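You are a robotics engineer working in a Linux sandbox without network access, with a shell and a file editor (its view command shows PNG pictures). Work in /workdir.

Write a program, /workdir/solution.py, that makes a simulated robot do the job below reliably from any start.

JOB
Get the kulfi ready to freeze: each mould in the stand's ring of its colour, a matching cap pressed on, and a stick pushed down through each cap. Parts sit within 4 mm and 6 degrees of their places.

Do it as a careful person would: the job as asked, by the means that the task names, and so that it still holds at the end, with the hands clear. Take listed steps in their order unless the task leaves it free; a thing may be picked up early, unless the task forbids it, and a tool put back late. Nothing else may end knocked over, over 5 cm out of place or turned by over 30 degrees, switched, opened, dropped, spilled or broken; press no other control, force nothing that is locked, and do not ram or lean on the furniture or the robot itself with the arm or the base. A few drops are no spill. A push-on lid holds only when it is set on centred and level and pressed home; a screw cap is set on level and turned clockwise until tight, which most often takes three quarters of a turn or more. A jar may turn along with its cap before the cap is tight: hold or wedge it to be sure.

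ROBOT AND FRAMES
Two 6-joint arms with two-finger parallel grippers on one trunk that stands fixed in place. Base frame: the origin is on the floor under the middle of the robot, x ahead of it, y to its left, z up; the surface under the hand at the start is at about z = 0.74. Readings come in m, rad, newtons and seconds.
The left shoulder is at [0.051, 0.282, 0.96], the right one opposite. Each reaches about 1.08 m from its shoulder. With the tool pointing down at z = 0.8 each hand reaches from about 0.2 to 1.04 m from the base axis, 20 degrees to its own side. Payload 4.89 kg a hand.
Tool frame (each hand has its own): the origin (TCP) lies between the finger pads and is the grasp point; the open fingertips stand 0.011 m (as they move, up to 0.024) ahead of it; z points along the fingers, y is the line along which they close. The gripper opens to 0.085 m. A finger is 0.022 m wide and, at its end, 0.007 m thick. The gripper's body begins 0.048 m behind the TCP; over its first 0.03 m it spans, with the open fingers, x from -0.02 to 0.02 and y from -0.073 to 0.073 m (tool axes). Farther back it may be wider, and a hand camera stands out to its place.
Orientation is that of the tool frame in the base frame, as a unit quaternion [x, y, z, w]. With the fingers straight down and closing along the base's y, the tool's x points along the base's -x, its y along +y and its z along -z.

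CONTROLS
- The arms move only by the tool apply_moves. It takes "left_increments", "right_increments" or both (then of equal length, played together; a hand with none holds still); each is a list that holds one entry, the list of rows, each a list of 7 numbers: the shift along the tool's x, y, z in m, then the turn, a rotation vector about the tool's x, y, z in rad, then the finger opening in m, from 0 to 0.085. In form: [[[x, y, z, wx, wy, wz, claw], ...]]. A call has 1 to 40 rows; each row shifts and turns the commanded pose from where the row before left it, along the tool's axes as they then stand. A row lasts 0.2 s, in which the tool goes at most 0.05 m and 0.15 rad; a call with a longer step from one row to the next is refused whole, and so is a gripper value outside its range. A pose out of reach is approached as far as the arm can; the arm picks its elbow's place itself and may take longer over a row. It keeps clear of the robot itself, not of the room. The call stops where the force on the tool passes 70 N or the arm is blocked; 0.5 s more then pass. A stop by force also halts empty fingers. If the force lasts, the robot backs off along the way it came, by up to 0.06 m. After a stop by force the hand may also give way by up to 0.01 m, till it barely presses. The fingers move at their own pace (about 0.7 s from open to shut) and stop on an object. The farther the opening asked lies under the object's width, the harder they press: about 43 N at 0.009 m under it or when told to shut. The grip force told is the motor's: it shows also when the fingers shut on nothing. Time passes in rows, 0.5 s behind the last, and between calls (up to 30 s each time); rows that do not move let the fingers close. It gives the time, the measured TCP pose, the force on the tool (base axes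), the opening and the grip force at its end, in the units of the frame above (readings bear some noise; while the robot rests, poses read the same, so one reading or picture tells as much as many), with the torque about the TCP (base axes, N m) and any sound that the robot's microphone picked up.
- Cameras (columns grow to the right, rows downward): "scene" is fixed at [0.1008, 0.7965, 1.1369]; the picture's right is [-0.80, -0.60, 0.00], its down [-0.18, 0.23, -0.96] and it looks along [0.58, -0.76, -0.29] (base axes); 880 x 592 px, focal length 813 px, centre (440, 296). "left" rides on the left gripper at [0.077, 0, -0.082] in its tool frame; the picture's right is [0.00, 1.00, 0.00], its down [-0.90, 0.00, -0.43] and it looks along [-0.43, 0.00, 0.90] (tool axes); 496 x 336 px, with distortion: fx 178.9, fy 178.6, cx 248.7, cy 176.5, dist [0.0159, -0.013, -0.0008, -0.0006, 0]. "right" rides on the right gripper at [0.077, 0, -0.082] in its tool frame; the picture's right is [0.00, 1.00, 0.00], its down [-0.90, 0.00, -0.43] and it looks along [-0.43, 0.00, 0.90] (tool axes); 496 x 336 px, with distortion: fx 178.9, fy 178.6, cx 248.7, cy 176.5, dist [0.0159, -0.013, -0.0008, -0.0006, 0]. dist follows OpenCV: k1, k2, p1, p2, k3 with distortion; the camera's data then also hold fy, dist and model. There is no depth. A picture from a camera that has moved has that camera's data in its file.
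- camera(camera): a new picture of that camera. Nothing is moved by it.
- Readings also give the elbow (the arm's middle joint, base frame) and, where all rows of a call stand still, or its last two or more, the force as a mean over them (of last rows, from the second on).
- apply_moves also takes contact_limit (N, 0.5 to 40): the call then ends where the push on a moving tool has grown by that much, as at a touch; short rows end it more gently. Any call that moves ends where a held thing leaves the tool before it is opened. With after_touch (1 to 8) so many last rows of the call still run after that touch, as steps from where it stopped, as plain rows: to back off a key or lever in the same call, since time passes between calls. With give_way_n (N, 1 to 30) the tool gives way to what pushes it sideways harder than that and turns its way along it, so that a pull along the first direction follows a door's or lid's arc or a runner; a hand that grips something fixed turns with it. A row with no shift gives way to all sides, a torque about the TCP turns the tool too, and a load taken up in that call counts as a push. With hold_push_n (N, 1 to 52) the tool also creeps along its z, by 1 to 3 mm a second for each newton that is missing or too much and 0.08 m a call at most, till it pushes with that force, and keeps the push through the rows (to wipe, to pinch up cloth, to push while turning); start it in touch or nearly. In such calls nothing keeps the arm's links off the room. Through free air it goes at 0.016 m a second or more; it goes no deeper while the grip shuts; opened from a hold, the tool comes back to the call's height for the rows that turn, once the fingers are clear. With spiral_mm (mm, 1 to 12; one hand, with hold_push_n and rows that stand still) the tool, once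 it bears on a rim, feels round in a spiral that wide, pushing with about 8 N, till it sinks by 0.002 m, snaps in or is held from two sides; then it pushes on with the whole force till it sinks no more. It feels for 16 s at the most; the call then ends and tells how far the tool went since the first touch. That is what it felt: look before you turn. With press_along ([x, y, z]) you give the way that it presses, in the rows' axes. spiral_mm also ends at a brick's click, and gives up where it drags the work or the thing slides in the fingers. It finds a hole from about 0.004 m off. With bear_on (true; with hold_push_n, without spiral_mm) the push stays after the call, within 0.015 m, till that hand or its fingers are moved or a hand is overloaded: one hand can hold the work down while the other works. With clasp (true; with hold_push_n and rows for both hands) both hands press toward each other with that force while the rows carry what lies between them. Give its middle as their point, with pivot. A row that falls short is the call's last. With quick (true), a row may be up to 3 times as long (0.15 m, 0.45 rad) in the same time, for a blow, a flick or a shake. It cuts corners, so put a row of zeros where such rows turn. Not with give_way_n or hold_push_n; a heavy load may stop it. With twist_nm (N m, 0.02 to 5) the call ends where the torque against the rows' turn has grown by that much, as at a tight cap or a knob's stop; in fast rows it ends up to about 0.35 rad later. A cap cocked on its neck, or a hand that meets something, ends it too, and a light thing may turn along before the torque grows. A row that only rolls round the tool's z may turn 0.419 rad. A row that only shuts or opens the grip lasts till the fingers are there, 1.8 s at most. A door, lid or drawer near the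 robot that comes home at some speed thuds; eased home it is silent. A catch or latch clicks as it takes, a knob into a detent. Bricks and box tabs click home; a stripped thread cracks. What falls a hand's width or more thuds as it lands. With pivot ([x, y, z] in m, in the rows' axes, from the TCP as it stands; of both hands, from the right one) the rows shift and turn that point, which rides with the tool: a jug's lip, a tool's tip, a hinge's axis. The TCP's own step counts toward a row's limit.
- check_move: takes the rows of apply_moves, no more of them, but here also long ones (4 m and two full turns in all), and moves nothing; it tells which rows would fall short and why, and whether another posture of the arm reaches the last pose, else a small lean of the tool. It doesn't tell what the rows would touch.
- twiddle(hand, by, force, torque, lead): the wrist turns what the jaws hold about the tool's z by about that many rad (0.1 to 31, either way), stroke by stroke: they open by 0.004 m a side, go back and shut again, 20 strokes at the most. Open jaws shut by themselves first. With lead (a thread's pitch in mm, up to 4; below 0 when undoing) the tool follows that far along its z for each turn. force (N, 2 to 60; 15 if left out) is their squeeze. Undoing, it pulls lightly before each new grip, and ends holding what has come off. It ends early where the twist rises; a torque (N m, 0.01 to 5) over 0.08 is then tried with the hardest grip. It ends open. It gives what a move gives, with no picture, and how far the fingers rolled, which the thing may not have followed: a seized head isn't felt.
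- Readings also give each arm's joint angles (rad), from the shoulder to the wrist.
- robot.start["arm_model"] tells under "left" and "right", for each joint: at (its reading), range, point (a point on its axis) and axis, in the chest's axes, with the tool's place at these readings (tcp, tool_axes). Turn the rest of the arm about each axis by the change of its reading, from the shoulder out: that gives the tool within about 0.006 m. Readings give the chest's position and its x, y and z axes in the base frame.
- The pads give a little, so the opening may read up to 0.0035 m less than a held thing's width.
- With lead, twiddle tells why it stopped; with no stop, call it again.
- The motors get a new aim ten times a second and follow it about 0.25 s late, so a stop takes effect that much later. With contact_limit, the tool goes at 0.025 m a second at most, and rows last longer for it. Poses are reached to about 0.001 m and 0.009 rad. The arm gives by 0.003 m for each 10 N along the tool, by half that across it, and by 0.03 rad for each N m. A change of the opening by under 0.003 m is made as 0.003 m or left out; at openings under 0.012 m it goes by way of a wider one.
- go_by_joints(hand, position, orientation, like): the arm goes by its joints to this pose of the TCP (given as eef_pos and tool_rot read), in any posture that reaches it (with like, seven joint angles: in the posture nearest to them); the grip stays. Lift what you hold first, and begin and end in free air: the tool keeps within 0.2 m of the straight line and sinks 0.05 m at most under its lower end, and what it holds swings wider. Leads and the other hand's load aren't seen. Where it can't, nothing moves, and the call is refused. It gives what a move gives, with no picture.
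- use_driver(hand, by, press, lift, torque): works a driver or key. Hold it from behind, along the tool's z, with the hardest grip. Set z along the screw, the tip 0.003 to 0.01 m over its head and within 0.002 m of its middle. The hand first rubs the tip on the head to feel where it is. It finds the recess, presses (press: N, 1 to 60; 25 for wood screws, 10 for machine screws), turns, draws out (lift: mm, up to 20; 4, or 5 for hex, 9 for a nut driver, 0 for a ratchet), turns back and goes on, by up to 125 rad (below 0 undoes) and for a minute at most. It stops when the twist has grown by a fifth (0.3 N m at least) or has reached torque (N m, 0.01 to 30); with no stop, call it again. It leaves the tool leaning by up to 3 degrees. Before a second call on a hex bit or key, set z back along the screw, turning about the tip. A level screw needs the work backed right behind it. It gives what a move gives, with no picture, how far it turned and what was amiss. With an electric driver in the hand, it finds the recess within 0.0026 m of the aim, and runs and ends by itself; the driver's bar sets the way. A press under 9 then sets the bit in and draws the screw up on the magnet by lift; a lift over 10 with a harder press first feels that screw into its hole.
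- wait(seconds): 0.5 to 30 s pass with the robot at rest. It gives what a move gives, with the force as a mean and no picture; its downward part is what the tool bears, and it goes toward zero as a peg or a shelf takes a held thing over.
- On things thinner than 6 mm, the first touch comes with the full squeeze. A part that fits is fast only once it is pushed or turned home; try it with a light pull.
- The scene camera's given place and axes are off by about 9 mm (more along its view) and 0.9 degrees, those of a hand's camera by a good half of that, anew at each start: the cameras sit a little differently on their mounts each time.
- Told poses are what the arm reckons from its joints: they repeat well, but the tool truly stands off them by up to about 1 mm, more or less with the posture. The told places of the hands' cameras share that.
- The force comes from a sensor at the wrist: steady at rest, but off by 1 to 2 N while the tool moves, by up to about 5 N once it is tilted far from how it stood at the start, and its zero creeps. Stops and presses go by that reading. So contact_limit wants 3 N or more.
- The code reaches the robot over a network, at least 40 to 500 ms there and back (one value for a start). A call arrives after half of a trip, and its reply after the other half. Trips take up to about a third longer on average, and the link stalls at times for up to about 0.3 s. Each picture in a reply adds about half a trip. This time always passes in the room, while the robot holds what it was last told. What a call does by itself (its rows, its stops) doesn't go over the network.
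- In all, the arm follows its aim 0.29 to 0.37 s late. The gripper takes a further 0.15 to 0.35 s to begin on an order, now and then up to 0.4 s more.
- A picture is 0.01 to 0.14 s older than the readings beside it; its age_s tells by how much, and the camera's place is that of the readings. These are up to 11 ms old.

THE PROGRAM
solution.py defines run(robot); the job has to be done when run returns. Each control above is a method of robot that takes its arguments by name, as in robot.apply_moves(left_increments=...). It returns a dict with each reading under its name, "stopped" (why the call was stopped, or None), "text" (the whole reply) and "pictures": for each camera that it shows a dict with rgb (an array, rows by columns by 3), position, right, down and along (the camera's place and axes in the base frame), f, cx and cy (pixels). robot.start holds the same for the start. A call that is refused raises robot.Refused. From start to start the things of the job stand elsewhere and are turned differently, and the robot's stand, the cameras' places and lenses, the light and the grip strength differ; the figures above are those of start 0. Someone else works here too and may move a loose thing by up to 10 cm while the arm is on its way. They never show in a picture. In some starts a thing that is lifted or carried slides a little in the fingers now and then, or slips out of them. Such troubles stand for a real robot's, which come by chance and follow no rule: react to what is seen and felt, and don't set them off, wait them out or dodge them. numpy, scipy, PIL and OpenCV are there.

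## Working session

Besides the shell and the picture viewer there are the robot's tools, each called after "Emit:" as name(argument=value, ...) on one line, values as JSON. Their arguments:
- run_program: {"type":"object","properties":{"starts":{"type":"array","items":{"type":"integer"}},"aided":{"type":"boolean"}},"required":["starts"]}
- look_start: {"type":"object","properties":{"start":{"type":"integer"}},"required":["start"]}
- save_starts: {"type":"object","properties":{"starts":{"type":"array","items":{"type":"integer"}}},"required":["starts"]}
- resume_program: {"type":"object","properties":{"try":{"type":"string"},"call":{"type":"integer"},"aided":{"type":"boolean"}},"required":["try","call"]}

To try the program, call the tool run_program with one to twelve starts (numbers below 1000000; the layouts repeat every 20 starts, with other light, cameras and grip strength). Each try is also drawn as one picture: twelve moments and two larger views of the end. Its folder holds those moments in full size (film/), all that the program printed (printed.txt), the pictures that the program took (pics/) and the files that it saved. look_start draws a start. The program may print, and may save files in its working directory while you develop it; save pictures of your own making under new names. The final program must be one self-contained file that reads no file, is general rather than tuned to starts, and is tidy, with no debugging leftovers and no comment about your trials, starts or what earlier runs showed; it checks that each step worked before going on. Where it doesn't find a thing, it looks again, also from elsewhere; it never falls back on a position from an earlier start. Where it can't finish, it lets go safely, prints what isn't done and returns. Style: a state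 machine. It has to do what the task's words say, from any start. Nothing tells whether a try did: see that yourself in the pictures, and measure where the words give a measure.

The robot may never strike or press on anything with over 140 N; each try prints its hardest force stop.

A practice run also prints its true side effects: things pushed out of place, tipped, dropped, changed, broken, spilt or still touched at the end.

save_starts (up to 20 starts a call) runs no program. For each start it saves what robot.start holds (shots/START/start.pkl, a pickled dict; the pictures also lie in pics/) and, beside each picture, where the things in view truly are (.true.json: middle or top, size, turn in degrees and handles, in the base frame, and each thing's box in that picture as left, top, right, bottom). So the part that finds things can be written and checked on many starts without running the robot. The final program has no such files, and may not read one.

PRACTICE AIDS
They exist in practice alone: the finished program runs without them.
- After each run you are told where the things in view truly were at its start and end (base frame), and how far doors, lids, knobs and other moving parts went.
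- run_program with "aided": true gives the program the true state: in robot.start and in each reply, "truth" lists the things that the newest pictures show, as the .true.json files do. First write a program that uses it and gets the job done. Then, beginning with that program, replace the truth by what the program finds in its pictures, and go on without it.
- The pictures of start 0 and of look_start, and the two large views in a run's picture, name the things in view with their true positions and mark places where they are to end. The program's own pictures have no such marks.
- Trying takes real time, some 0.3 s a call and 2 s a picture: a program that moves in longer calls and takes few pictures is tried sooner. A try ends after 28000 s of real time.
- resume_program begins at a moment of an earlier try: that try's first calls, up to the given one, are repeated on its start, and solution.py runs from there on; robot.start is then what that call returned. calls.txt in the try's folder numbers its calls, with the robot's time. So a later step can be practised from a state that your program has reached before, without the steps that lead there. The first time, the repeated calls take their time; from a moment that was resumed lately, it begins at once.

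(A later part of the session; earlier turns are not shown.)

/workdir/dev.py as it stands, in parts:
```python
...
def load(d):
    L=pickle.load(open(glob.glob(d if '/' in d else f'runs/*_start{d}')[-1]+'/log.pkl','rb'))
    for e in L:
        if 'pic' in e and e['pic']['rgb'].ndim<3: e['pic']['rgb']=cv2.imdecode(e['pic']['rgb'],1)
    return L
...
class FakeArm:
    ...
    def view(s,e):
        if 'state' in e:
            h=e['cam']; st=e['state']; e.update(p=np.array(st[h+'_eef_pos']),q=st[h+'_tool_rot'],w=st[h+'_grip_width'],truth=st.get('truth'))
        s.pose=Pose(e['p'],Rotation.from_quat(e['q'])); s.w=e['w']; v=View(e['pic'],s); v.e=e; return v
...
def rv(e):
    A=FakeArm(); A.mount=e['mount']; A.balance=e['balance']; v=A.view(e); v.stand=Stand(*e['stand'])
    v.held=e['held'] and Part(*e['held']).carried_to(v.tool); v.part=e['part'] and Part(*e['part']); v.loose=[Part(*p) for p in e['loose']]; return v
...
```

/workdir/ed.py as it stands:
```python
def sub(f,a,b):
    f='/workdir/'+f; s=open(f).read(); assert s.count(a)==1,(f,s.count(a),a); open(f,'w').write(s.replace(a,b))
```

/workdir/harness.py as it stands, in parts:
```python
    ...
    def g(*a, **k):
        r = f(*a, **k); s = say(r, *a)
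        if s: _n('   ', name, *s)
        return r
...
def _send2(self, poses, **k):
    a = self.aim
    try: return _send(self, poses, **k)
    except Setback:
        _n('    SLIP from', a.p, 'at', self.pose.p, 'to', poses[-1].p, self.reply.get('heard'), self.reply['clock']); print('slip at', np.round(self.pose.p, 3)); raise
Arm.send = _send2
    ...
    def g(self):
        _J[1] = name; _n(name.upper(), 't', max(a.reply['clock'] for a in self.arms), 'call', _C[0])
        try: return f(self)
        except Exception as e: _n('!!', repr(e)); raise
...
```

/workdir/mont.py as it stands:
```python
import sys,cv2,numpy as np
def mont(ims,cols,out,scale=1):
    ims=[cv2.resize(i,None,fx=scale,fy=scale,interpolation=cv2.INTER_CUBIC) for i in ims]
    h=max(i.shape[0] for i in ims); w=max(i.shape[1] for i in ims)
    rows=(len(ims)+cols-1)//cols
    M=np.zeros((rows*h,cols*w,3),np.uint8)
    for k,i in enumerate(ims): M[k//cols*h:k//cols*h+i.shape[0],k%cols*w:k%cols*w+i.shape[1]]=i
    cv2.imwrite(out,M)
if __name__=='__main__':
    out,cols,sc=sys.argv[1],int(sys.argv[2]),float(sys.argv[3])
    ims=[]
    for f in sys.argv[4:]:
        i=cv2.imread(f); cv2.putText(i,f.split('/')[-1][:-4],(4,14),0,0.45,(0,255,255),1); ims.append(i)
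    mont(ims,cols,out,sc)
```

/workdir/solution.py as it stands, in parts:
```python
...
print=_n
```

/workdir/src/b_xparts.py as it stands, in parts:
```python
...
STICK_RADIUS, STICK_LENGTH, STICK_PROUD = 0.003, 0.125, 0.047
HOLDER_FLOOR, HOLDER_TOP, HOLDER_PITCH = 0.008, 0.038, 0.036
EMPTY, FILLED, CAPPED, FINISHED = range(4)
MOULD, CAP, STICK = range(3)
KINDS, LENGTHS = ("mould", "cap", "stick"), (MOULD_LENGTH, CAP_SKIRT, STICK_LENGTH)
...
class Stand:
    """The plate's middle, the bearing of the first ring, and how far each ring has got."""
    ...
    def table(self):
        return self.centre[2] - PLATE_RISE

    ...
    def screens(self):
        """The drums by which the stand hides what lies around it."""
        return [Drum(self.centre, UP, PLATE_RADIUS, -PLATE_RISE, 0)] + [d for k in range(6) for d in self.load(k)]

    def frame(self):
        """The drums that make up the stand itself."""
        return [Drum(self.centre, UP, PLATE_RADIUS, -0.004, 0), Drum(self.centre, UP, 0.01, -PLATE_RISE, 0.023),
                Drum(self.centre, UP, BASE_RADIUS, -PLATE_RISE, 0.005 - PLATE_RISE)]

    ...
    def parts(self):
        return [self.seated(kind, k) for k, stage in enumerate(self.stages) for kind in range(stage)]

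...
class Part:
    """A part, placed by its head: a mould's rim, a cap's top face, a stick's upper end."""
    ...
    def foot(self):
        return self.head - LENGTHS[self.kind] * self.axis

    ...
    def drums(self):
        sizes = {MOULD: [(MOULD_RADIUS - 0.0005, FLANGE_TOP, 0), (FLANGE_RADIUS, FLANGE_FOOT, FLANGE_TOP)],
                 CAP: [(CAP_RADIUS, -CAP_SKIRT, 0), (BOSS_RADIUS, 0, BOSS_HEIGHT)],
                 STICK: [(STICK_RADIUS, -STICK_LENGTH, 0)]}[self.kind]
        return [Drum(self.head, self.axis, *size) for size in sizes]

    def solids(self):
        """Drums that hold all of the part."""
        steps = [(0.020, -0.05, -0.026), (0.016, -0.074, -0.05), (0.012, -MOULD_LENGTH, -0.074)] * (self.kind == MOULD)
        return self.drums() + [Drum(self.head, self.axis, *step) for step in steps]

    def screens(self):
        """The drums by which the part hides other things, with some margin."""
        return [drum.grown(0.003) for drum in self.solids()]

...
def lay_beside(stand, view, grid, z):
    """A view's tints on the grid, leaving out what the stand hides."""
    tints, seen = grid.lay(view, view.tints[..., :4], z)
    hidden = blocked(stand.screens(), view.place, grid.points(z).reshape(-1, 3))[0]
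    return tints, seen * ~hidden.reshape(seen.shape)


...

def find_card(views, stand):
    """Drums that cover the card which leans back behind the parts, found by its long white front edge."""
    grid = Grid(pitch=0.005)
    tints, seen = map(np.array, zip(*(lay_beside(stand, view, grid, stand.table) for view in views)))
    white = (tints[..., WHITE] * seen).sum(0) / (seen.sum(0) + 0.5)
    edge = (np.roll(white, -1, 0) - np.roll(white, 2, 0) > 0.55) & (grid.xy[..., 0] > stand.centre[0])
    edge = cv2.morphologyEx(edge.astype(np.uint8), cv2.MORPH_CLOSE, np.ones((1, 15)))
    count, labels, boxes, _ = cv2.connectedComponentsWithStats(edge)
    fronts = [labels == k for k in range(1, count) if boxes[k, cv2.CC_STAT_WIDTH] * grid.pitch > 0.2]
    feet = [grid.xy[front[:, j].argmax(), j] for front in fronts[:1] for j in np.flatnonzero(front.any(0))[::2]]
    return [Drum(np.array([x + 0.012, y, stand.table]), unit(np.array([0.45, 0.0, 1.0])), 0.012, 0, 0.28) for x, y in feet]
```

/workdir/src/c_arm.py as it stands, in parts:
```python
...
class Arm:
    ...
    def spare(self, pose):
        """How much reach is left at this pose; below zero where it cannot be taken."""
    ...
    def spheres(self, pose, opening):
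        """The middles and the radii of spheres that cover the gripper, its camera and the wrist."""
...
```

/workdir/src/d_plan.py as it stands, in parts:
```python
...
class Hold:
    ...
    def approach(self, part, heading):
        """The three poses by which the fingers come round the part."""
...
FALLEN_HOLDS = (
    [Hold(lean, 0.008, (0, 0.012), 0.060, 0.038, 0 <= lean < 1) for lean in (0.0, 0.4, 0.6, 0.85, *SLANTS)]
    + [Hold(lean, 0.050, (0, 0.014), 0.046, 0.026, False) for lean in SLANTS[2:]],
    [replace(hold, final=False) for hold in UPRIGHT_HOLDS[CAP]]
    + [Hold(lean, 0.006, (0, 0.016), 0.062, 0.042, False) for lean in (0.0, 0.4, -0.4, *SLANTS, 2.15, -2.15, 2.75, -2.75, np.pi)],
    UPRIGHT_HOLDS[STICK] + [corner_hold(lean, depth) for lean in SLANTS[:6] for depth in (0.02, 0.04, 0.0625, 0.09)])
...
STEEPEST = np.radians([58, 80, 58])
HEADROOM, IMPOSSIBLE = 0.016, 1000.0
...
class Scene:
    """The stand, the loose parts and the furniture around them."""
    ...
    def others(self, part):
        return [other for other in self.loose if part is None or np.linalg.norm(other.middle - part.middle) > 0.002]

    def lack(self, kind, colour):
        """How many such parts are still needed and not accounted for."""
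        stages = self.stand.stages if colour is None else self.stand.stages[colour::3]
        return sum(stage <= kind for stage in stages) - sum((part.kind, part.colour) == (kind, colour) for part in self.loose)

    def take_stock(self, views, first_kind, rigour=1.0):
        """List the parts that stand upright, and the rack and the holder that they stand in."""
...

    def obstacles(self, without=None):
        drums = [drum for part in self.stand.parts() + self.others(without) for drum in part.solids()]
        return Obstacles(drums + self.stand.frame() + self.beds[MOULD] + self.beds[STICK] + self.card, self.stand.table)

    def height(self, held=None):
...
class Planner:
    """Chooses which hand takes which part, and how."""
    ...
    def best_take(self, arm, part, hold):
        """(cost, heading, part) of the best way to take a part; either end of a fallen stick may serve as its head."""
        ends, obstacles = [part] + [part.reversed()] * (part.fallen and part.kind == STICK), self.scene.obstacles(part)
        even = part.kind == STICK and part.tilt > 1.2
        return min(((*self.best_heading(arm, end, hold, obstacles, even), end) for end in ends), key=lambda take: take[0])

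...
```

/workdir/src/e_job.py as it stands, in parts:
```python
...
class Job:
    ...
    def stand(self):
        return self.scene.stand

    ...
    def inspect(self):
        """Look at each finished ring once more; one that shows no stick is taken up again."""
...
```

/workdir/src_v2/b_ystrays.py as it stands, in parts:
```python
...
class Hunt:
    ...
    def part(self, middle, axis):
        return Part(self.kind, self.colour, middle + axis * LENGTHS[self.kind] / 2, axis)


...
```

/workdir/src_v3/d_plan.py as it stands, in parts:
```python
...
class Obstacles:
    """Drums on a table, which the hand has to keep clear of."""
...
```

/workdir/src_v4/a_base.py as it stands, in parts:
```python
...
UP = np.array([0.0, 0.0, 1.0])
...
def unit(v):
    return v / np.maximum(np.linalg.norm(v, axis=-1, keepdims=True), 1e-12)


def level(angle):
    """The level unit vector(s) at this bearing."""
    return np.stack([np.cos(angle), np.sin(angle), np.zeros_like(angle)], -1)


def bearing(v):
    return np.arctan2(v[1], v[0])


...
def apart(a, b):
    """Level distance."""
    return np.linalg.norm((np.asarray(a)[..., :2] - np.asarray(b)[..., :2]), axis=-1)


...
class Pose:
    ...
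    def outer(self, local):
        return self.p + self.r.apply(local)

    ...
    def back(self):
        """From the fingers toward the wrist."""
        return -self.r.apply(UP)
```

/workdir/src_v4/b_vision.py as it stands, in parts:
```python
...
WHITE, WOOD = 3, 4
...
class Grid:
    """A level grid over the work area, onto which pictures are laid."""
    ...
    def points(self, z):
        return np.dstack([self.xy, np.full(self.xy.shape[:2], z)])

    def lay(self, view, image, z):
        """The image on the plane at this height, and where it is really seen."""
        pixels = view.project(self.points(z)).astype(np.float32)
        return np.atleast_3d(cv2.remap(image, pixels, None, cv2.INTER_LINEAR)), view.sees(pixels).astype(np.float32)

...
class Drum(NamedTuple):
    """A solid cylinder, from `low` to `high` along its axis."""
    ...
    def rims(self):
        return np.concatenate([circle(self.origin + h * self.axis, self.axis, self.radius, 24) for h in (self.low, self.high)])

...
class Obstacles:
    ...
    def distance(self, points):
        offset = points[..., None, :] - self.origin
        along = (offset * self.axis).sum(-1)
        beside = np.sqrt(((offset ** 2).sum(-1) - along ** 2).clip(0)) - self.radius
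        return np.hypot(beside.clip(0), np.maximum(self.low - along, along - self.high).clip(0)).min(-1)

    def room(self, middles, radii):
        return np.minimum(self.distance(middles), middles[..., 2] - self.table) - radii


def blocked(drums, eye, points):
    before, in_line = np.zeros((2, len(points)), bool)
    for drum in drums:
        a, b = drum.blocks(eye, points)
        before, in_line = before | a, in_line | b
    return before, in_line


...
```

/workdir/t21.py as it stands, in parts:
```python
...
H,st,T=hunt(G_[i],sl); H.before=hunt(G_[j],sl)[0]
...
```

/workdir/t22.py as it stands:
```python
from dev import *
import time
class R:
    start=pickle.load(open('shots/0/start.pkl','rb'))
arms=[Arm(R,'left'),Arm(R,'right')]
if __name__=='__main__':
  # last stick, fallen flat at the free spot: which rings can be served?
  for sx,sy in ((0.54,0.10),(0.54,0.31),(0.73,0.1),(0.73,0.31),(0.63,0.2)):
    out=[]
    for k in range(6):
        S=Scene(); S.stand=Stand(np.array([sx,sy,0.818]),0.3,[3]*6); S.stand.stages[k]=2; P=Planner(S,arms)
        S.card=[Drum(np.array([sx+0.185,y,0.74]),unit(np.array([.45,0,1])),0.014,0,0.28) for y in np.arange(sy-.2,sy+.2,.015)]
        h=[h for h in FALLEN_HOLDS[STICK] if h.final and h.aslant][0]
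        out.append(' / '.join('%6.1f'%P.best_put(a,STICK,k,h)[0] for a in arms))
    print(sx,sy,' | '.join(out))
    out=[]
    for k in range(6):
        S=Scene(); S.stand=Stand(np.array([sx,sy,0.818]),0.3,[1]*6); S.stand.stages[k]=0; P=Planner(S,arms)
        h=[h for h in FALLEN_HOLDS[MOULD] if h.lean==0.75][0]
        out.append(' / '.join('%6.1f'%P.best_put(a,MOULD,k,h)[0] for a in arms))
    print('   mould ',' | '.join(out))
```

```bash
cd /workdir; cat dev.py; cat > t40.py <<'E'
from t22 import *
def scene(run, idx):
    L=pickle.load(open('runs/%s/log.pkl'%run,'rb'))
    J=[i for i,e in enumerate(L) if e['tag']=='survey']
    for i in range(len(L)):
        if i in J[:8] or i==idx: L[i]['pic']['rgb']=cv2.imdecode(L[i]['pic']['rgb'],1)
    V=[rv(L[i]) for i in J[:8]]; S=Scene(); S.stand=V[0].stand; S.stand.stages=[0]*6; S.card=find_card(V,S.stand); S.take_stock(V,0)
    e=L[idx]; S.stand=Stand(*e['stand']); S.loose=[Part(*p) for p in e['loose']]
    return S,L
if __name__=='__main__':
  for run,idx in (('019_start89',72),('019_start93',None)):
    if idx is None:
        L=pickle.load(open('runs/%s/log.pkl'%run,'rb')); idx=[i for i,e in enumerate(L) if any(p[4] for p in e['loose']) and sum(e['stand'][2])==5][0]
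    S,L=scene(run,idx); P=Planner(S,arms); part=[p for p in S.loose if p.fallen][0]
    print(run,idx,S.stand.centre,S.stand.stages,part.middle,part.axis, apart(part.middle,S.stand.centre))
    O=S.obstacles(part)
    for hold in FALLEN_HOLDS[0]:
        best=(-9,)
        for arm in arms:
            for h in np.radians(np.arange(-180,180,15))+bearing(part.axis):
                far,near,pose=hold.approach(part,h)
                if pose.back[2]<np.cos(STEEPEST[0]): continue
                if arm.spare(pose)<0: continue
                shifts = [0.005 * unit(near.p - pose.p), near.p - pose.p, *(far.p - pose.p + np.outer(np.arange(7) * 0.02, UP))]
                m,r=arm.spheres(pose,hold.wide); room=O.room(m+np.array(shifts)[:,None],r)
                best=max(best,(room.min(),arm.side,round(np.degrees(h-bearing(part.axis))),np.unravel_index(room.argmin(),room.shape),np.round(pose.back,2).tolist()))
        print(hold.lean,hold.depth,best)
E
python3 t40.py
```

```text
import pickle,cv2,numpy as np,glob,sys
from mont import mont
np.set_printoptions(precision=4,suppress=True,linewidth=220)
def load(d):
    L=pickle.load(open(glob.glob(d if '/' in d else f'runs/*_start{d}')[-1]+'/log.pkl','rb'))
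    for e in L:
        if 'pic' in e and e['pic']['rgb'].ndim<3: e['pic']['rgb']=cv2.imdecode(e['pic']['rgb'],1)
    return L
def bgr(e): return np.ascontiguousarray(e['pic']['rgb'][...,::-1])
import os
exec(''.join(open('/workdir/src/'+f).read() for f in sorted(os.listdir('/workdir/src')) if f.endswith('.py')))
class FakeArm:
    def __init__(s): s.mount=np.zeros(6); s.balance=np.ones(3)
    def reading(s,n): return s.w
    def view(s,e):
        if 'state' in e:
            h=e['cam']; st=e['state']; e.update(p=np.array(st[h+'_eef_pos']),q=st[h+'_tool_rot'],w=st[h+'_grip_width'],truth=st.get('truth'))
        s.pose=Pose(e['p'],Rotation.from_quat(e['q'])); s.w=e['w']; v=View(e['pic'],s); v.e=e; return v
def truth(e,n): return [t for t in e['truth'] if n in t['name']]
def tintpic(v):
    t=v.tints; im=t[...,0:1]*[255,0,255]+t[...,1:2]*[0,255,0]+t[...,2:3]*[0,140,255]+t[...,3:4]*[110,110,110]
    im=im.clip(0,255); return im.astype(np.uint8)
def masked(v):
    im=bgr(v.e).copy(); c=cv2.Canny(v.clear*255,50,100)>0; im[c]=[0,0,255]; return im
def calibrated(L):
    out={}
    for h in('left','right'):
        A=FakeArm(); V=[A.view(e) for e in L if e['cam']==h and e['tag']=='cal']
        A.stand=solve_mount(A,V,Stand(np.array([0,0,TABLE_HEIGHT+PLATE_RISE]),0.5)); out[h]=A
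    return out
def overlay(v,contours,drums=(),c=None,half=45,sc=5):
    px=np.concatenate([v.project(k.points)[~blocked(drums,v.place,k.points)[0]&~blocked(k.own,v.place,k.points)[1]] for k in contours]); c=(px.mean(0) if c is None else v.project(c)).round().astype(int)
    im=cv2.copyMakeBorder(bgr(v.e),200,200,200,200,0)[c[1]+200-half:c[1]+200+half,c[0]+200-half:c[0]+200+half]
    im=cv2.resize(im,None,fx=sc,fy=sc,interpolation=cv2.INTER_CUBIC)
    for p in px: cv2.circle(im,tuple((((p-c+half+.5)*sc-.5)).round().astype(int)),1,(255,255,0),-1)
    return im
def rv(e):
    A=FakeArm(); A.mount=e['mount']; A.balance=e['balance']; v=A.view(e); v.stand=Stand(*e['stand'])
    v.held=e['held'] and Part(*e['held']).carried_to(v.tool); v.part=e['part'] and Part(*e['part']); v.loose=[Part(*p) for p in e['loose']]; return v
def crop(v,c,half=40,sc=5,pts=()):
    c=np.round(v.project(c)).astype(int)
    im=cv2.copyMakeBorder(bgr(v.e),300,300,300,300,0)[c[1]+300-half:c[1]+300+half,c[0]+300-half:c[0]+300+half]
    im=cv2.resize(im,None,fx=sc,fy=sc,interpolation=cv2.INTER_CUBIC)
    for p,col in pts:
        for q in np.atleast_2d(v.project(p)): cv2.circle(im,tuple((((q-c+half+.5)*sc-.5)).round().astype(int)),2,col,-1)
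    return im
def alljob():
    g=globals(); exec(open('/workdir/src/c_arm.py').read()+open('/workdir/src/d_plan.py').read()+open('/workdir/src/e_job.py').read(),g)
def lines(d): return open(d+'/log.txt').read().split('\n')
def vecs(l):
    import re; return [np.array(x.split(),float) for x in re.findall(r'\[([^\]]*)\]',l)]
def surveys(d,tags=('survey',)):
    """groups of consecutive survey(+search) views"""
    L=load(d); out=[]; cur=[]
    for e in L:
        if e['tag'] in tags: cur.append(e)
        elif cur: out.append(cur); cur=[]
    if cur: out.append(cur)
    return out
def alltruth(es,n):
    T=[]
    for e in es:
        for t in truth(e,n):
            if not any(t['name']==u['name'] and np.linalg.norm(np.subtract(t['centre'],u['centre']))<0.004 for u in T): T.append(t)
    return T
019_start89 72 [0.5848 0.2301 0.8182] [1, 1, 0, 1, 1, 1] [0.5473 0.1217 0.7572] [ 0.9692 -0.1075  0.2216] 0.11469904796876407
0.0 0.008 (-9,)
0.4 0.008 (np.float64(-0.05078372704117552), 'left', 0, (np.int64(1), np.int64(16)), [0.81, -0.09, 0.58])
0.6 0.008 (np.float64(-0.0090348831386469), 'right', 15, (np.int64(0), np.int64(11)), [0.66, -0.22, 0.71])
0.85 0.008 (np.float64(-0.0100837365494919), 'right', 30, (np.int64(0), np.int64(11)), [0.45, -0.43, 0.78])
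0.75 0.008 (np.float64(-0.012631855172024236), 'right', 0, (np.int64(1), np.int64(3)), [0.56, -0.06, 0.83])
-0.75 0.008 (np.float64(-0.012631855172024236), 'right', -180, (np.int64(1), np.int64(8)), [0.56, -0.06, 0.83])
1.15 0.008 (np.float64(-0.004598740609980582), 'right', 45, (np.int64(0), np.int64(8)), [0.18, -0.67, 0.72])
-1.15 0.008 (np.float64(-0.01339064803794426), 'right', -150, (np.int64(1), np.int64(15)), [0.17, -0.48, 0.86])
1.57 0.008 (np.float64(-0.0008290649035957946), 'right', 45, (np.int64(0), np.int64(5)), [-0.23, -0.69, 0.69])
-1.57 0.008 (np.float64(-0.0008290649035957946), 'right', -135, (np.int64(0), np.int64(1)), [-0.23, -0.69, 0.69])
2.0 0.008 (np.float64(-0.0025077630135438237), 'right', 45, (np.int64(0), np.int64(5)), [-0.62, -0.58, 0.53])
-2.0 0.008 (np.float64(-0.0025077630135438237), 'right', -135, (np.int64(0), np.int64(1)), [-0.62, -0.58, 0.53])
2.35 0.008 (np.float64(-0.02), 'right', 0, (np.int64(1), np.int64(4)), [-0.84, 0.09, 0.54])
-2.35 0.008 (np.float64(-0.02), 'right', -180, (np.int64(1), np.int64(9)), [-0.84, 0.09, 0.54])
1.15 0.05 (np.float64(-0.004382767380598562), 'right', 30, (np.int64(1), np.int64(5)), [0.17, -0.48, 0.86])
-1.15 0.05 (np.float64(-0.004382767380598567), 'right', -150, (np.int64(1), np.int64(1)), [0.17, -0.48, 0.86])
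1.57 0.05 (np.float64(-0.007144225697808926), 'right', 15, (np.int64(1), np.int64(3)), [-0.24, -0.23, 0.94])
-1.57 0.05 (np.float64(-0.007144225697808926), 'right', -165, (np.int64(1), np.int64(8)), [-0.24, -0.23, 0.94])
2.0 0.05 (np.float64(-0.0019700158527792312), 'right', 15, (np.int64(0), np.int64(7)), [-0.62, -0.17, 0.76])
-2.0 0.05 (np.float64(-0.0019700158527792312), 'right', -165, (np.int64(0), np.int64(2)), [-0.62, -0.17, 0.76])
2.35 0.05 (np.float64(-0.01674641396718399), 'right', 0, (np.int64(0), np.int64(15)), [-0.84, 0.09, 0.54])
-2.35 0.05 (np.float64(-0.0013531891086168667), 'right', -180, (np.int64(0), np.int64(2)), [-0.84, 0.09, 0.54])
019_start93 70 [0.6016 0.1544 0.818 ] [0, 1, 1, 1, 1, 1] [0.6142 0.2484 0.7564] [-0.9501 -0.2316  0.2092] 0.09483637478246122
0.0 0.008 (-9,)
0.4 0.008 (np.float64(-0.015), 'right', 0, (np.int64(0), np.int64(3)), [-0.8, -0.19, 0.57])
0.6 0.008 (np.float64(-0.014889568956924934), 'right', 45, (np.int64(0), np.int64(3)), [-0.8, 0.22, 0.56])
0.85 0.008 (np.float64(-0.011079099160867786), 'right', 45, (np.int64(1), np.int64(2)), [-0.64, 0.39, 0.66])
0.75 0.008 (np.float64(-0.010466475544983686), 'right', 45, (np.int64(1), np.int64(2)), [-0.71, 0.32, 0.62])
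-0.75 0.008 (np.float64(-0.010466475544983686), 'right', -135, (np.int64(1), np.int64(7)), [-0.71, 0.32, 0.62])
1.15 0.008 (np.float64(-0.00927113865137795), 'right', 30, (np.int64(1), np.int64(2)), [-0.34, 0.39, 0.86])
-1.15 0.008 (np.float64(-0.00927113865137795), 'right', -150, (np.int64(1), np.int64(7)), [-0.34, 0.39, 0.86])
1.57 0.008 (np.float64(-0.018800514124956307), 'right', 0, (np.int64(1), np.int64(4)), [0.2, 0.05, 0.98])
-1.57 0.008 (np.float64(-0.01753737192092873), 'left', -165, (np.int64(0), np.int64(9)), [0.13, 0.3, 0.94])
2.0 0.008 (np.float64(-0.02500710818988731), 'left', -15, (np.int64(0), np.int64(10)), [0.63, -0.09, 0.77])
-2.0 0.008 (np.float64(-0.017504342612470303), 'left', -180, (np.int64(0), np.int64(9)), [0.58, 0.14, 0.8])
2.35 0.008 (-9,)
-2.35 0.008 (np.float64(-0.02), 'left', -180, (np.int64(1), np.int64(9)), [0.81, 0.2, 0.55])
1.15 0.05 (np.float64(-0.02), 'right', 30, (np.int64(0), np.int64(9)), [-0.34, 0.39, 0.86])
-1.15 0.05 (np.float64(-0.02), 'right', -150, (np.int64(0), np.int64(4)), [-0.34, 0.39, 0.86])
1.57 0.05 (np.float64(-0.016512955650624432), 'right', -30, (np.int64(0), np.int64(10)), [0.29, -0.44, 0.85])
-1.57 0.05 (np.float64(-0.011332417636156455), 'left', -180, (np.int64(0), np.int64(8)), [0.2, 0.05, 0.98])
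2.0 0.05 (np.float64(-0.01770250524700521), 'left', -15, (np.int64(1), np.int64(4)), [0.63, -0.09, 0.77])
-2.0 0.05 (np.float64(-0.01324130310933069), 'left', -165, (np.int64(1), np.int64(4)), [0.52, 0.37, 0.77])
2.35 0.05 (-9,)
-2.35 0.05 (np.float64(-0.023492875078725023), 'left', -180, (np.int64(2), np.int64(16)), [0.81, 0.2, 0.55])
```

```bash
cd /workdir; grep -h -B0 "SLIP" runs/*/log.txt | wc -l; for f in runs/*/log.txt; do awk -v f=$f '/choose /{last=$0} /^[A-Z_]+ t /{st=$1} /SLIP/{split(last,a," "); print f, st, a[3], a[4], $0}' $f; done | sed 's/runs.//; s/.log.txt//; s/  */ /g; s/ SLIP from//' | grep mould | cut -c1-150
```

```text
63
011_start0 SEAT_MOULD pink mould [0.632 0.1672 0.9908] at [0.6321 0.1672 0.8882] to [0.632 0.1672 0.8758] None 117
011_start37 GRASP green mould [0.6419 0.486 0.8459] at [0.6421 0.485 0.9216] to [0.6419 0.486 0.9895] None 252.4
012_start41 GRASP green mould [0.5432 0.5598 0.8453] at [0.5428 0.5589 0.9343] to [0.5432 0.5598 0.9886] None 396.2
012_start41 GRASP green mould [0.5408 0.5583 0.8454] at [0.5415 0.5583 0.9316] to [0.5408 0.5583 0.9894] None 594.9
015_start62 GRASP green mould [0.5925 0.4918 0.8452] at [0.5928 0.4918 0.9391] to [0.5925 0.4918 0.9887] None 228.6
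015_start68 GRASP green mould [0.5881 0.5681 0.8461] at [0.5885 0.5679 0.9899] to [0.5881 0.5681 0.9898] thud 149.9
015_start72 GRASP pink mould [0.7769 0.5109 0.8462] at [0.7765 0.5105 0.9083] to [0.7769 0.5109 0.9897] None 125
016_start60 GRASP green mould [0.5433 0.386 0.8454] at [0.5432 0.3859 0.9218] to [0.5433 0.386 0.9893] None 1238
016_start66 GRASP pink mould [0.5468 0.3194 0.8456] at [0.5475 0.3192 0.8969] to [0.5468 0.3194 0.9894] None 174.2
016_start67 GRASP pink mould [0.841 0.6074 0.778 ] at [0.8411 0.6078 0.8284] to [0.841 0.6074 0.858 ] None 246.4
016_start67 GRASP green mould [0.5418 0.5597 0.8453] at [0.5422 0.559 0.9072] to [0.5418 0.5597 0.9888] None 429.3
016_start70 GRASP green mould [0.5641 0.2766 0.8641] at [0.5644 0.2757 0.8679] to [0.5641 0.2766 0.8641] None 344.4
019_start90 GRASP pink mould [0.5432 0.3112 0.8456] at [0.5429 0.3096 0.9182] to [0.5432 0.3112 0.9891] None 249.6
019_start91 GRASP pink mould [0.6998 0.4652 0.8456] at [0.6998 0.4654 0.9483] to [0.6998 0.4652 0.9892] None 231.1
```

```bash
cd /workdir; cat > t41.py <<'E'
# build scenes for the 20 layouts once
from t22 import *
out={}
for d in sorted(glob.glob('runs/01[5-9]_*')):
    n=int(d.split('start')[1])%20
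    if n in out: continue
    L=pickle.load(open(d+'/log.pkl','rb')); J=[i for i,e in enumerate(L) if e['tag']=='survey'][:8]
    for i in J: L[i]['pic']['rgb']=cv2.imdecode(L[i]['pic']['rgb'],1)
    V=[rv(L[i]) for i in J]; S=Scene(); S.stand=V[0].stand; S.stand.stages=[0]*6; S.card=find_card(V,S.stand); S.take_stock(V,0)
    out[n]=dict(stand=(S.stand.centre,S.stand.angle),card=[tuple(c) for c in S.card],beds={k:[tuple(c) for c in v] for k,v in S.beds.items()},loose=[(p.kind,p.colour,p.head,p.axis,p.fallen) for p in S.loose])
pickle.dump(out,open('layouts.pkl','wb')); print(len(out))
E
time python3 t41.py
cat > t42.py <<'E'
from t22 import *
LAY=pickle.load(open('layouts.pkl','rb'))
def sample(kind,rng,rmax=0.16):
    while True:
        l=LAY[rng.choice(list(LAY))]; S=Scene(); done=rng.integers(0,6); st=np.array([kind]*6); st[rng.permutation(6)[:done]]+=1
        S.stand=Stand(*l['stand'],list(st)); S.card=[Drum(*c) for c in l['card']]; S.beds={k:[Drum(*c) for c in v] for k,v in l['beds'].items()}
        k=rng.choice([k for k in range(6) if st[k]==kind]); col=None if kind==2 else k%3
        S.loose=[Part(*p) for p in l['loose'] if p[0]>kind]
        for c in ([None] if kind==2 else range(3)):
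            S.loose+=[Part(*p) for p in l['loose'] if p[0]==kind and p[1]==c][:S.lack(kind,c)-(c==col)]
        b=rng.uniform(-np.pi,np.pi); t=np.radians([78,rng.choice([0,180]),90][kind]); ax=np.cos(t)*UP+np.sin(t)*level(b)
        mid=S.stand.centre+rng.uniform(0.08,rmax)*level(rng.uniform(-np.pi,np.pi)); mid[2]=0.74+(0.017,0.0063+0.0078*(t>1),0.003)[kind]
        p=Part(kind,col,mid+ax*LENGTHS[kind]/2,ax,True)
        pts=np.concatenate([d.rims() for d in p.drums()]+[np.linspace(p.head,p.foot,9)]); pts[:,2]=np.minimum(pts[:,2],0.745)
        if S.obstacles().distance(pts).min()>0.002: S.loose.append(p); return S,p,k
if __name__=='__main__':
    kind=int(sys.argv[1]); res=[]
    for i in range(int(sys.argv[2])):
        S,p,k=sample(kind,np.random.default_rng(i)); P=Planner(S,arms)
        ok=any(P.best_take(a,p,h)[0]<IMPOSSIBLE for h in FALLEN_HOLDS[kind] for a in arms)
        res.append((i,apart(p.middle,S.stand.centre),ok))
    r=np.array(res,float); pickle.dump(r,open('cov%d.pkl'%kind,'wb'))
    for lo,hi in ((0.08,0.1),(0.1,0.115),(0.115,0.13),(0.13,0.16)):
        m=(r[:,1]>=lo)&(r[:,1]<hi); print(kind,lo,hi,int(r[m,2].sum()),'/',m.sum())
E
(python3 t42.py 0 150 & python3 t42.py 1 150; wait; time python3 t42.py 2 150)
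```

```text
20
0 0.08 0.1 3 / 5
0 0.1 0.115 18 / 27
0 0.115 0.13 38 / 39
0 0.13 0.16 78 / 79
1 0.08 0.1 0 / 0
1 0.1 0.115 37 / 42
1 0.115 0.13 37 / 40
1 0.13 0.16 68 / 68
2 0.08 0.1 6 / 17
2 0.1 0.115 23 / 29
2 0.115 0.13 30 / 32
2 0.13 0.16 68 / 72
real	2m39.032s
user	2m40.505s
sys	0m1.919s

real	0m5.701s
user	0m5.881s
sys	0m0.024s
```

```bash
cd /workdir; cat > t43.py <<'E'
from t22 import *
ims=[]
for d in ['019_start88','019_start89','019_start90','019_start91','019_start92','019_start93']:
    L=pickle.load(open('runs/'+d+'/log.pkl','rb')); J=[i for i,e in enumerate(L) if e['tag']=='survey'][:8]
    for i in J: L[i]['pic']['rgb']=cv2.imdecode(L[i]['pic']['rgb'],1)
    V=[rv(L[i]) for i in J]; st=V[0].stand; g=Grid(low=(0.36,-0.3),high=(0.95,0.7),pitch=0.0025); tot=0; w=0; wood=0
    for v in V:
        im,seen=g.lay(v,v.rgb,0.748); t,_=g.lay(v,v.tints[...,WOOD:],0.748)
        seen=seen*~blocked(st.screens(),v.place,g.points(0.748).reshape(-1,3))[0].reshape(seen.shape)
        tot=tot+im*seen[...,None]; wood=wood+t*seen[...,None]; w=w+seen[...,None]
    a=(tot/(w+1e-3)).clip(0,255)[::-1,::-1,::-1].astype(np.uint8); b=np.repeat((255*wood/(w+1e-3))[::-1,::-1],3,2).astype(np.uint8)
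    ims.append(np.vstack([a,b]))
cv2.imwrite('pics/board.png',np.vstack([np.hstack(ims[:3]),np.hstack(ims[3:])]))
import json; print([ (t['name'],t.get('size')) for t in json.load(open(glob.glob('shots/0/*scene.true.json')[0] if glob.glob('shots/0/*scene.true.json') else glob.glob('shots/0/pics/*scene.true.json')[0])) if 'kulfi' not in t['name'] or 'stand' in t['name']])
E
python3 t43.py
```

```text
Traceback (most recent call last):
  File "/workdir/t43.py", line 14, in <module>
    import json; print([ (t['name'],t.get('size')) for t in json.load(open(glob.glob('shots/0/*scene.true.json')[0] if glob.glob('shots/0/*scene.true.json') else glob.glob('shots/0/pics/*scene.true.json')[0])) if 'kulfi' not in t['name'] or 'stand' in t['name']])
                                                                                                                                                                                                                                    ~^^^^^^^^
TypeError: string indices must be integers, not 'str'
```

View /workdir/pics/board.png

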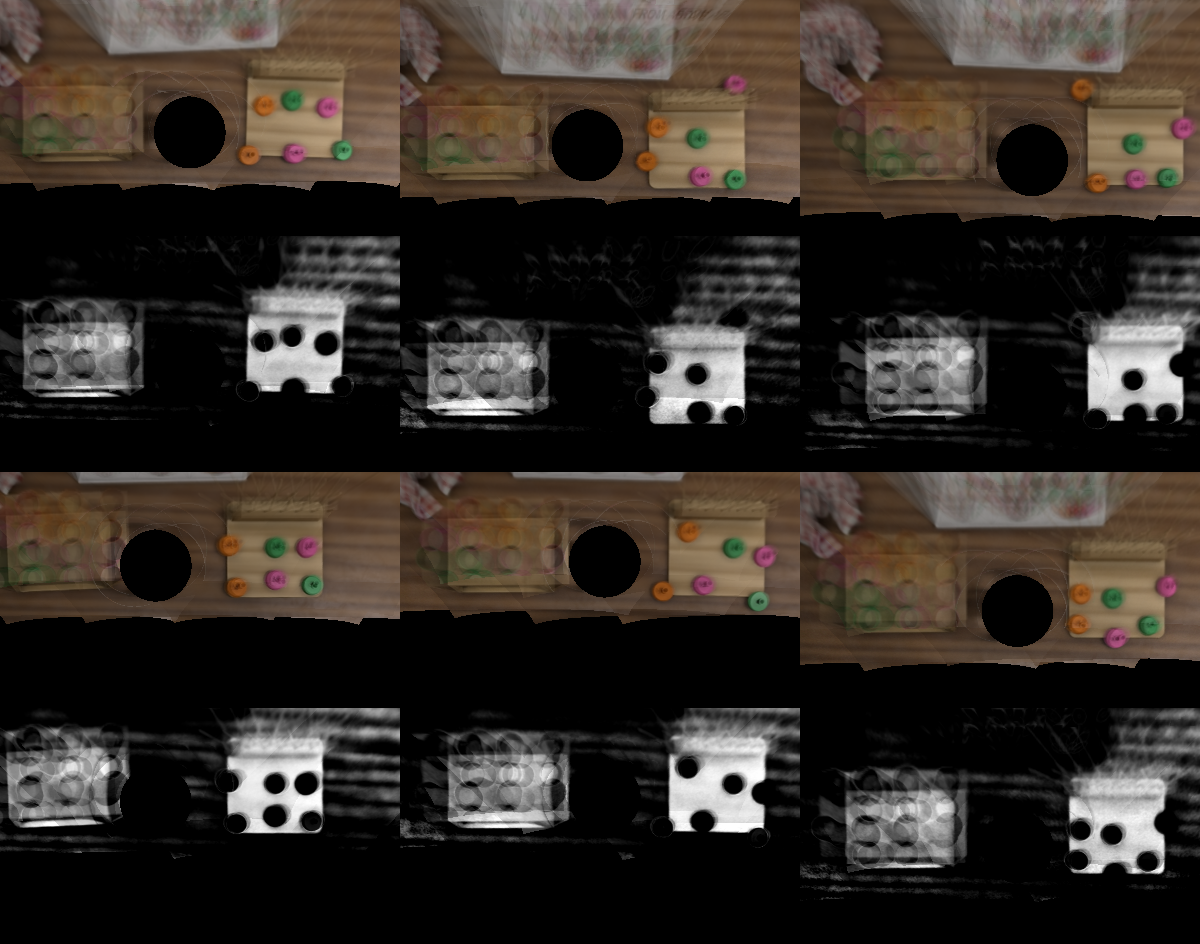

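```bash
cd /workdir; python3 - <<'E'
import json,glob
f=glob.glob('shots/0/**/*scene.true.json',recursive=True)[0]
d=json.load(open(f)); print(d.keys() if isinstance(d,dict) else '')
for k,v in d.items():
    if isinstance(v,list):
        for t in v: print({a:t[a] for a in t if a in('name','centre','size','top','turn')})
E
grep -n "lay_beside" src/*.py
```

```text
dict_keys(['time_s', 'things'])
{'name': 'round kulfi stand', 'centre': [0.58, 0.134, 0.79], 'size': [0.182, 0.18, 0.1]}
{'name': 'green kulfi mould', 'centre': [0.542, 0.46, 0.795], 'size': [0.049, 0.049, 0.098]}
{'name': 'kulfi stick', 'centre': [0.69, -0.05, 0.81], 'size': [0.006, 0.006, 0.125]}
{'name': 'orange kulfi mould', 'centre': [0.627, 0.385, 0.795], 'size': [0.049, 0.049, 0.098]}
{'name': 'kulfi stick', 'centre': [0.69, -0.086, 0.81], 'size': [0.006, 0.006, 0.125]}
{'name': 'pink kulfi mould', 'centre': [0.542, 0.31, 0.795], 'size': [0.049, 0.049, 0.098]}
{'name': 'kulfi stick', 'centre': [0.69, -0.122, 0.81], 'size': [0.006, 0.006, 0.125]}
{'name': 'green kulfi mould', 'centre': [0.542, 0.385, 0.795], 'size': [0.049, 0.049, 0.098]}
{'name': 'kulfi stick', 'centre': [0.69, -0.158, 0.81], 'size': [0.006, 0.006, 0.125]}
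{'name': 'orange kulfi mould', 'centre': [0.627, 0.31, 0.795], 'size': [0.049, 0.049, 0.098]}
{'name': 'kulfi stick', 'centre': [0.69, -0.194, 0.81], 'size': [0.006, 0.006, 0.125]}
{'name': 'pink kulfi mould', 'centre': [0.627, 0.46, 0.795], 'size': [0.049, 0.049, 0.098]}
{'name': 'kulfi stick', 'centre': [0.69, -0.23, 0.81], 'size': [0.006, 0.006, 0.125]}
{'name': 'green kulfi cap', 'centre': [0.514, -0.248, 0.758], 'size': [0.049, 0.049, 0.02]}
{'name': 'orange kulfi cap', 'centre': [0.589, -0.01, 0.756], 'size': [0.049, 0.049, 0.02]}
{'name': 'pink kulfi cap', 'centre': [0.527, -0.14, 0.758], 'size': [0.049, 0.049, 0.02]}
src/b_xparts.py:230:def lay_beside(stand, view, grid, z):
src/b_xparts.py:244:        tints, seen = lay_beside(stand, view, grid, middle)
src/b_xparts.py:355:    tints, seen = map(np.array, zip(*(lay_beside(stand, view, grid, stand.table) for view in views)))
```

```bash
cd /workdir; cp -r src src_v5; python3 - <<'E'
from ed import sub
import inspect; print(inspect.getsource(sub))
E
sed -n 55,75p src/b_xparts.py
```

```text
def sub(f,a,b):
    f='/workdir/'+f; s=open(f).read(); assert s.count(a)==1,(f,s.count(a),a); open(f,'w').write(s.replace(a,b))

        return [Drum(ring, UP, RING_RADIUS + 0.001, -0.002, 0.001) for ring in self.rings()[colour::3]]

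    def parts(self):
        return [self.seated(kind, k) for k, stage in enumerate(self.stages) for kind in range(stage)]

    def seated(self, kind, k):
        """A part as it sits when it is home in ring k."""
        rise = RIM_RISE + (0, CAP_SEAT, CAP_SEAT + BOSS_HEIGHT + STICK_PROUD)[kind]
        return Part(kind, None if kind == STICK else k % 3, self.rings()[k] + rise * UP, UP)

    def shape(self):
        plate = Drum(self.centre, UP, PLATE_RADIUS, -0.004, 0)
        contours, drums = [Contour(circle(self.centre, UP, PLATE_RADIUS, 72), None, (plate,))], []
        for k, ring in enumerate(self.rings()):
            drums += self.load(k)
            contours.append(Contour(circle(ring, UP, RING_RADIUS), k % 3))
        return contours, drums


def fit_stand(view, stand, height_leeway, reaches, screens=()):
    fit = fit_outlines([view], lambda values, _: stand.moved(values).shape(), [*stand.centre, stand.angle],
```

```bash
cd /workdir; python3 - <<'E'
from ed import sub
sub('src/b_xparts.py','''def lay_beside(stand, view, grid, z):
    """A view's tints on the grid, leaving out what the stand hides."""
    tints, seen = grid.lay(view, view.tints[..., :4], z)
''','''def lay_beside(stand, view, grid, z, channels=slice(WOOD)):
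    """A view's tints on the grid, leaving out what the stand hides."""
    tints, seen = grid.lay(view, view.tints[..., channels], z)
''')
sub('src/b_xparts.py','''def find_card(views, stand):
    """Drums that cover the card which leans back behind the parts, found by its long white front edge."""
    grid = Grid(pitch=0.005)
    tints, seen = map(np.array, zip(*(lay_beside(stand, view, grid, stand.table) for view in views)))
    white = (tints[..., WHITE] * seen).sum(0) / (seen.sum(0) + 0.5)
''','''def table_map(views, stand, grid, tint):
    """The views' mean of one tint on the table."""
    tints, seen = map(np.array, zip(*(lay_beside(stand, view, grid, stand.table, tint) for view in views)))
    return (tints[..., 0] * seen).sum(0) / (seen.sum(0) + 0.5)


def find_board(views, stand):
    """Drums along the edges of the caps' low, square board, the palest wood on the table."""
    grid = Grid(pitch=0.005)
    wood = cv2.blur(table_map(views, stand, grid, WOOD), (round(2 * BOARD_REACH / grid.pitch),) * 2)
    middle = np.append(grid.xy.reshape(-1, 2)[wood.argmax()], stand.table + 0.004)
    return [Drum(middle + BOARD_REACH * out, np.cross(UP, out), 0.004, -BOARD_REACH, BOARD_REACH)
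            for out in level(np.arange(4) * np.pi / 2)]


def find_card(views, stand):
    """Drums that cover the card which leans back behind the parts, found by its long white front edge."""
    grid = Grid(pitch=0.005)
    white = table_map(views, stand, grid, WHITE)
''')
sub('src/b_xparts.py','HOLDER_FLOOR, HOLDER_TOP, HOLDER_PITCH = 0.008, 0.038, 0.036','HOLDER_FLOOR, HOLDER_TOP, HOLDER_PITCH, BOARD_REACH = 0.008, 0.038, 0.036, 0.12')
E
cat > t44.py <<'E'
from t22 import *
ims=[]; done=set(); B={}
for d in sorted(glob.glob('runs/01[5-9]_*')):
    n=int(d.split('start')[1])%20
    if n in done: continue
    done.add(n)
    L=pickle.load(open(d+'/log.pkl','rb')); J=[i for i,e in enumerate(L) if e['tag']=='survey'][:8]
    for i in J: L[i]['pic']['rgb']=cv2.imdecode(L[i]['pic']['rgb'],1)
    V=[rv(L[i]) for i in J]; st=V[0].stand; g=Grid(low=(0.36,-0.4),high=(0.95,0.2),pitch=0.0025); tot=0; w=0
    for v in V:
        im,seen=g.lay(v,v.rgb,0.748); tot=tot+im*seen[...,None]; w=w+seen[...,None]
    a=(tot/(w+1e-3)).clip(0,255)[...,::-1].astype(np.uint8).copy(); B[n]=[tuple(b) for b in find_board(V,st)]
    for b in B[n]:
        b=Drum(*b); p=[((b.origin+h*b.axis)[:2]-[0.36,-0.4])[::-1]/0.0025 for h in (b.low,b.high)]
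        cv2.line(a,tuple(map(int,p[0])),tuple(map(int,p[1])),(255,255,0),1)
    ims.append(a[::-1,::-1])
cv2.imwrite('pics/board.png',np.vstack([np.hstack(ims[i:i+5]) for i in range(0,20,5)]))
LAY=pickle.load(open('layouts.pkl','rb'))
for n in B: LAY[n]['board']=B[n]
pickle.dump(LAY,open('layouts.pkl','wb'))
E
python3 t44.py
```

```text
(no output)
```

View /workdir/pics/board.png

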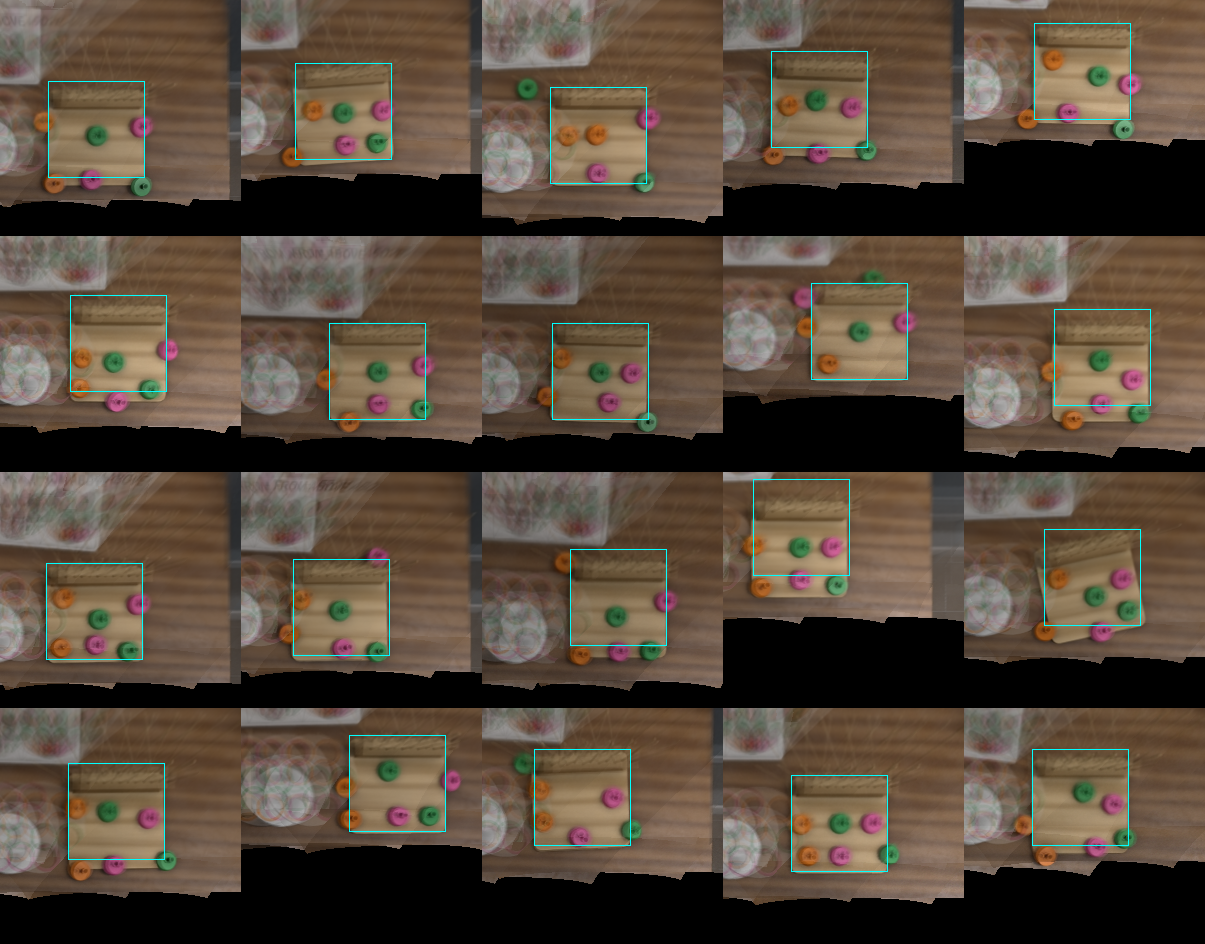

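```bash
cd /workdir; cp src_v5/b_xparts.py src/b_xparts.py; python3 - <<'E'
from ed import sub
sub('src/b_xparts.py','HOLDER_FLOOR, HOLDER_TOP, HOLDER_PITCH = 0.008, 0.038, 0.036','HOLDER_FLOOR, HOLDER_TOP, HOLDER_PITCH = 0.008, 0.038, 0.036\nBOARD_REACH, HOLDER_SETBACK = 0.12, 0.105')
sub('src/d_plan.py','''    def obstacles(self, without=None):
        drums = [drum for part in self.stand.parts() + self.others(without) for drum in part.solids()]
        return Obstacles(drums + self.stand.frame() + self.beds[MOULD] + self.beds[STICK] + self.card, self.stand.table)
''','''    def obstacles(self, without=None, extra=()):
        drums = [drum for part in self.stand.parts() + self.others(without) for drum in part.solids()]
        drums += [*self.stand.frame(), *self.beds[MOULD], *self.beds[STICK], *self.card, *extra]
        return Obstacles(drums, self.stand.table)

    def board_edges(self):
        """Drums along the edges of the low, square board, at whose far side the sticks' holder stands."""
        row = sorted((drum.origin for drum in self.beds[STICK]), key=lambda foot: foot[1])
        if not row:
            return []
        sides = level(bearing(row[-1] - row[0]) + np.arange(4) * np.pi / 2)
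        middle = np.mean(row, 0) + HOLDER_SETBACK * sides[1] + 0.004 * UP
        return [Drum(middle + BOARD_REACH * side, np.cross(UP, side), 0.004, -BOARD_REACH, BOARD_REACH) for side in sides]
''')
sub('t44.py','B[n]=[tuple(b) for b in find_board(V,st)]','S=Scene(); S.stand=st; S.beds={k:[Drum(*c) for c in v] for k,v in pickle.load(open("layouts.pkl","rb"))[n]["beds"].items()}; B[n]=[tuple(b) for b in S.board_edges()]')
E
python3 t44.py
```

```text
(no output)
```

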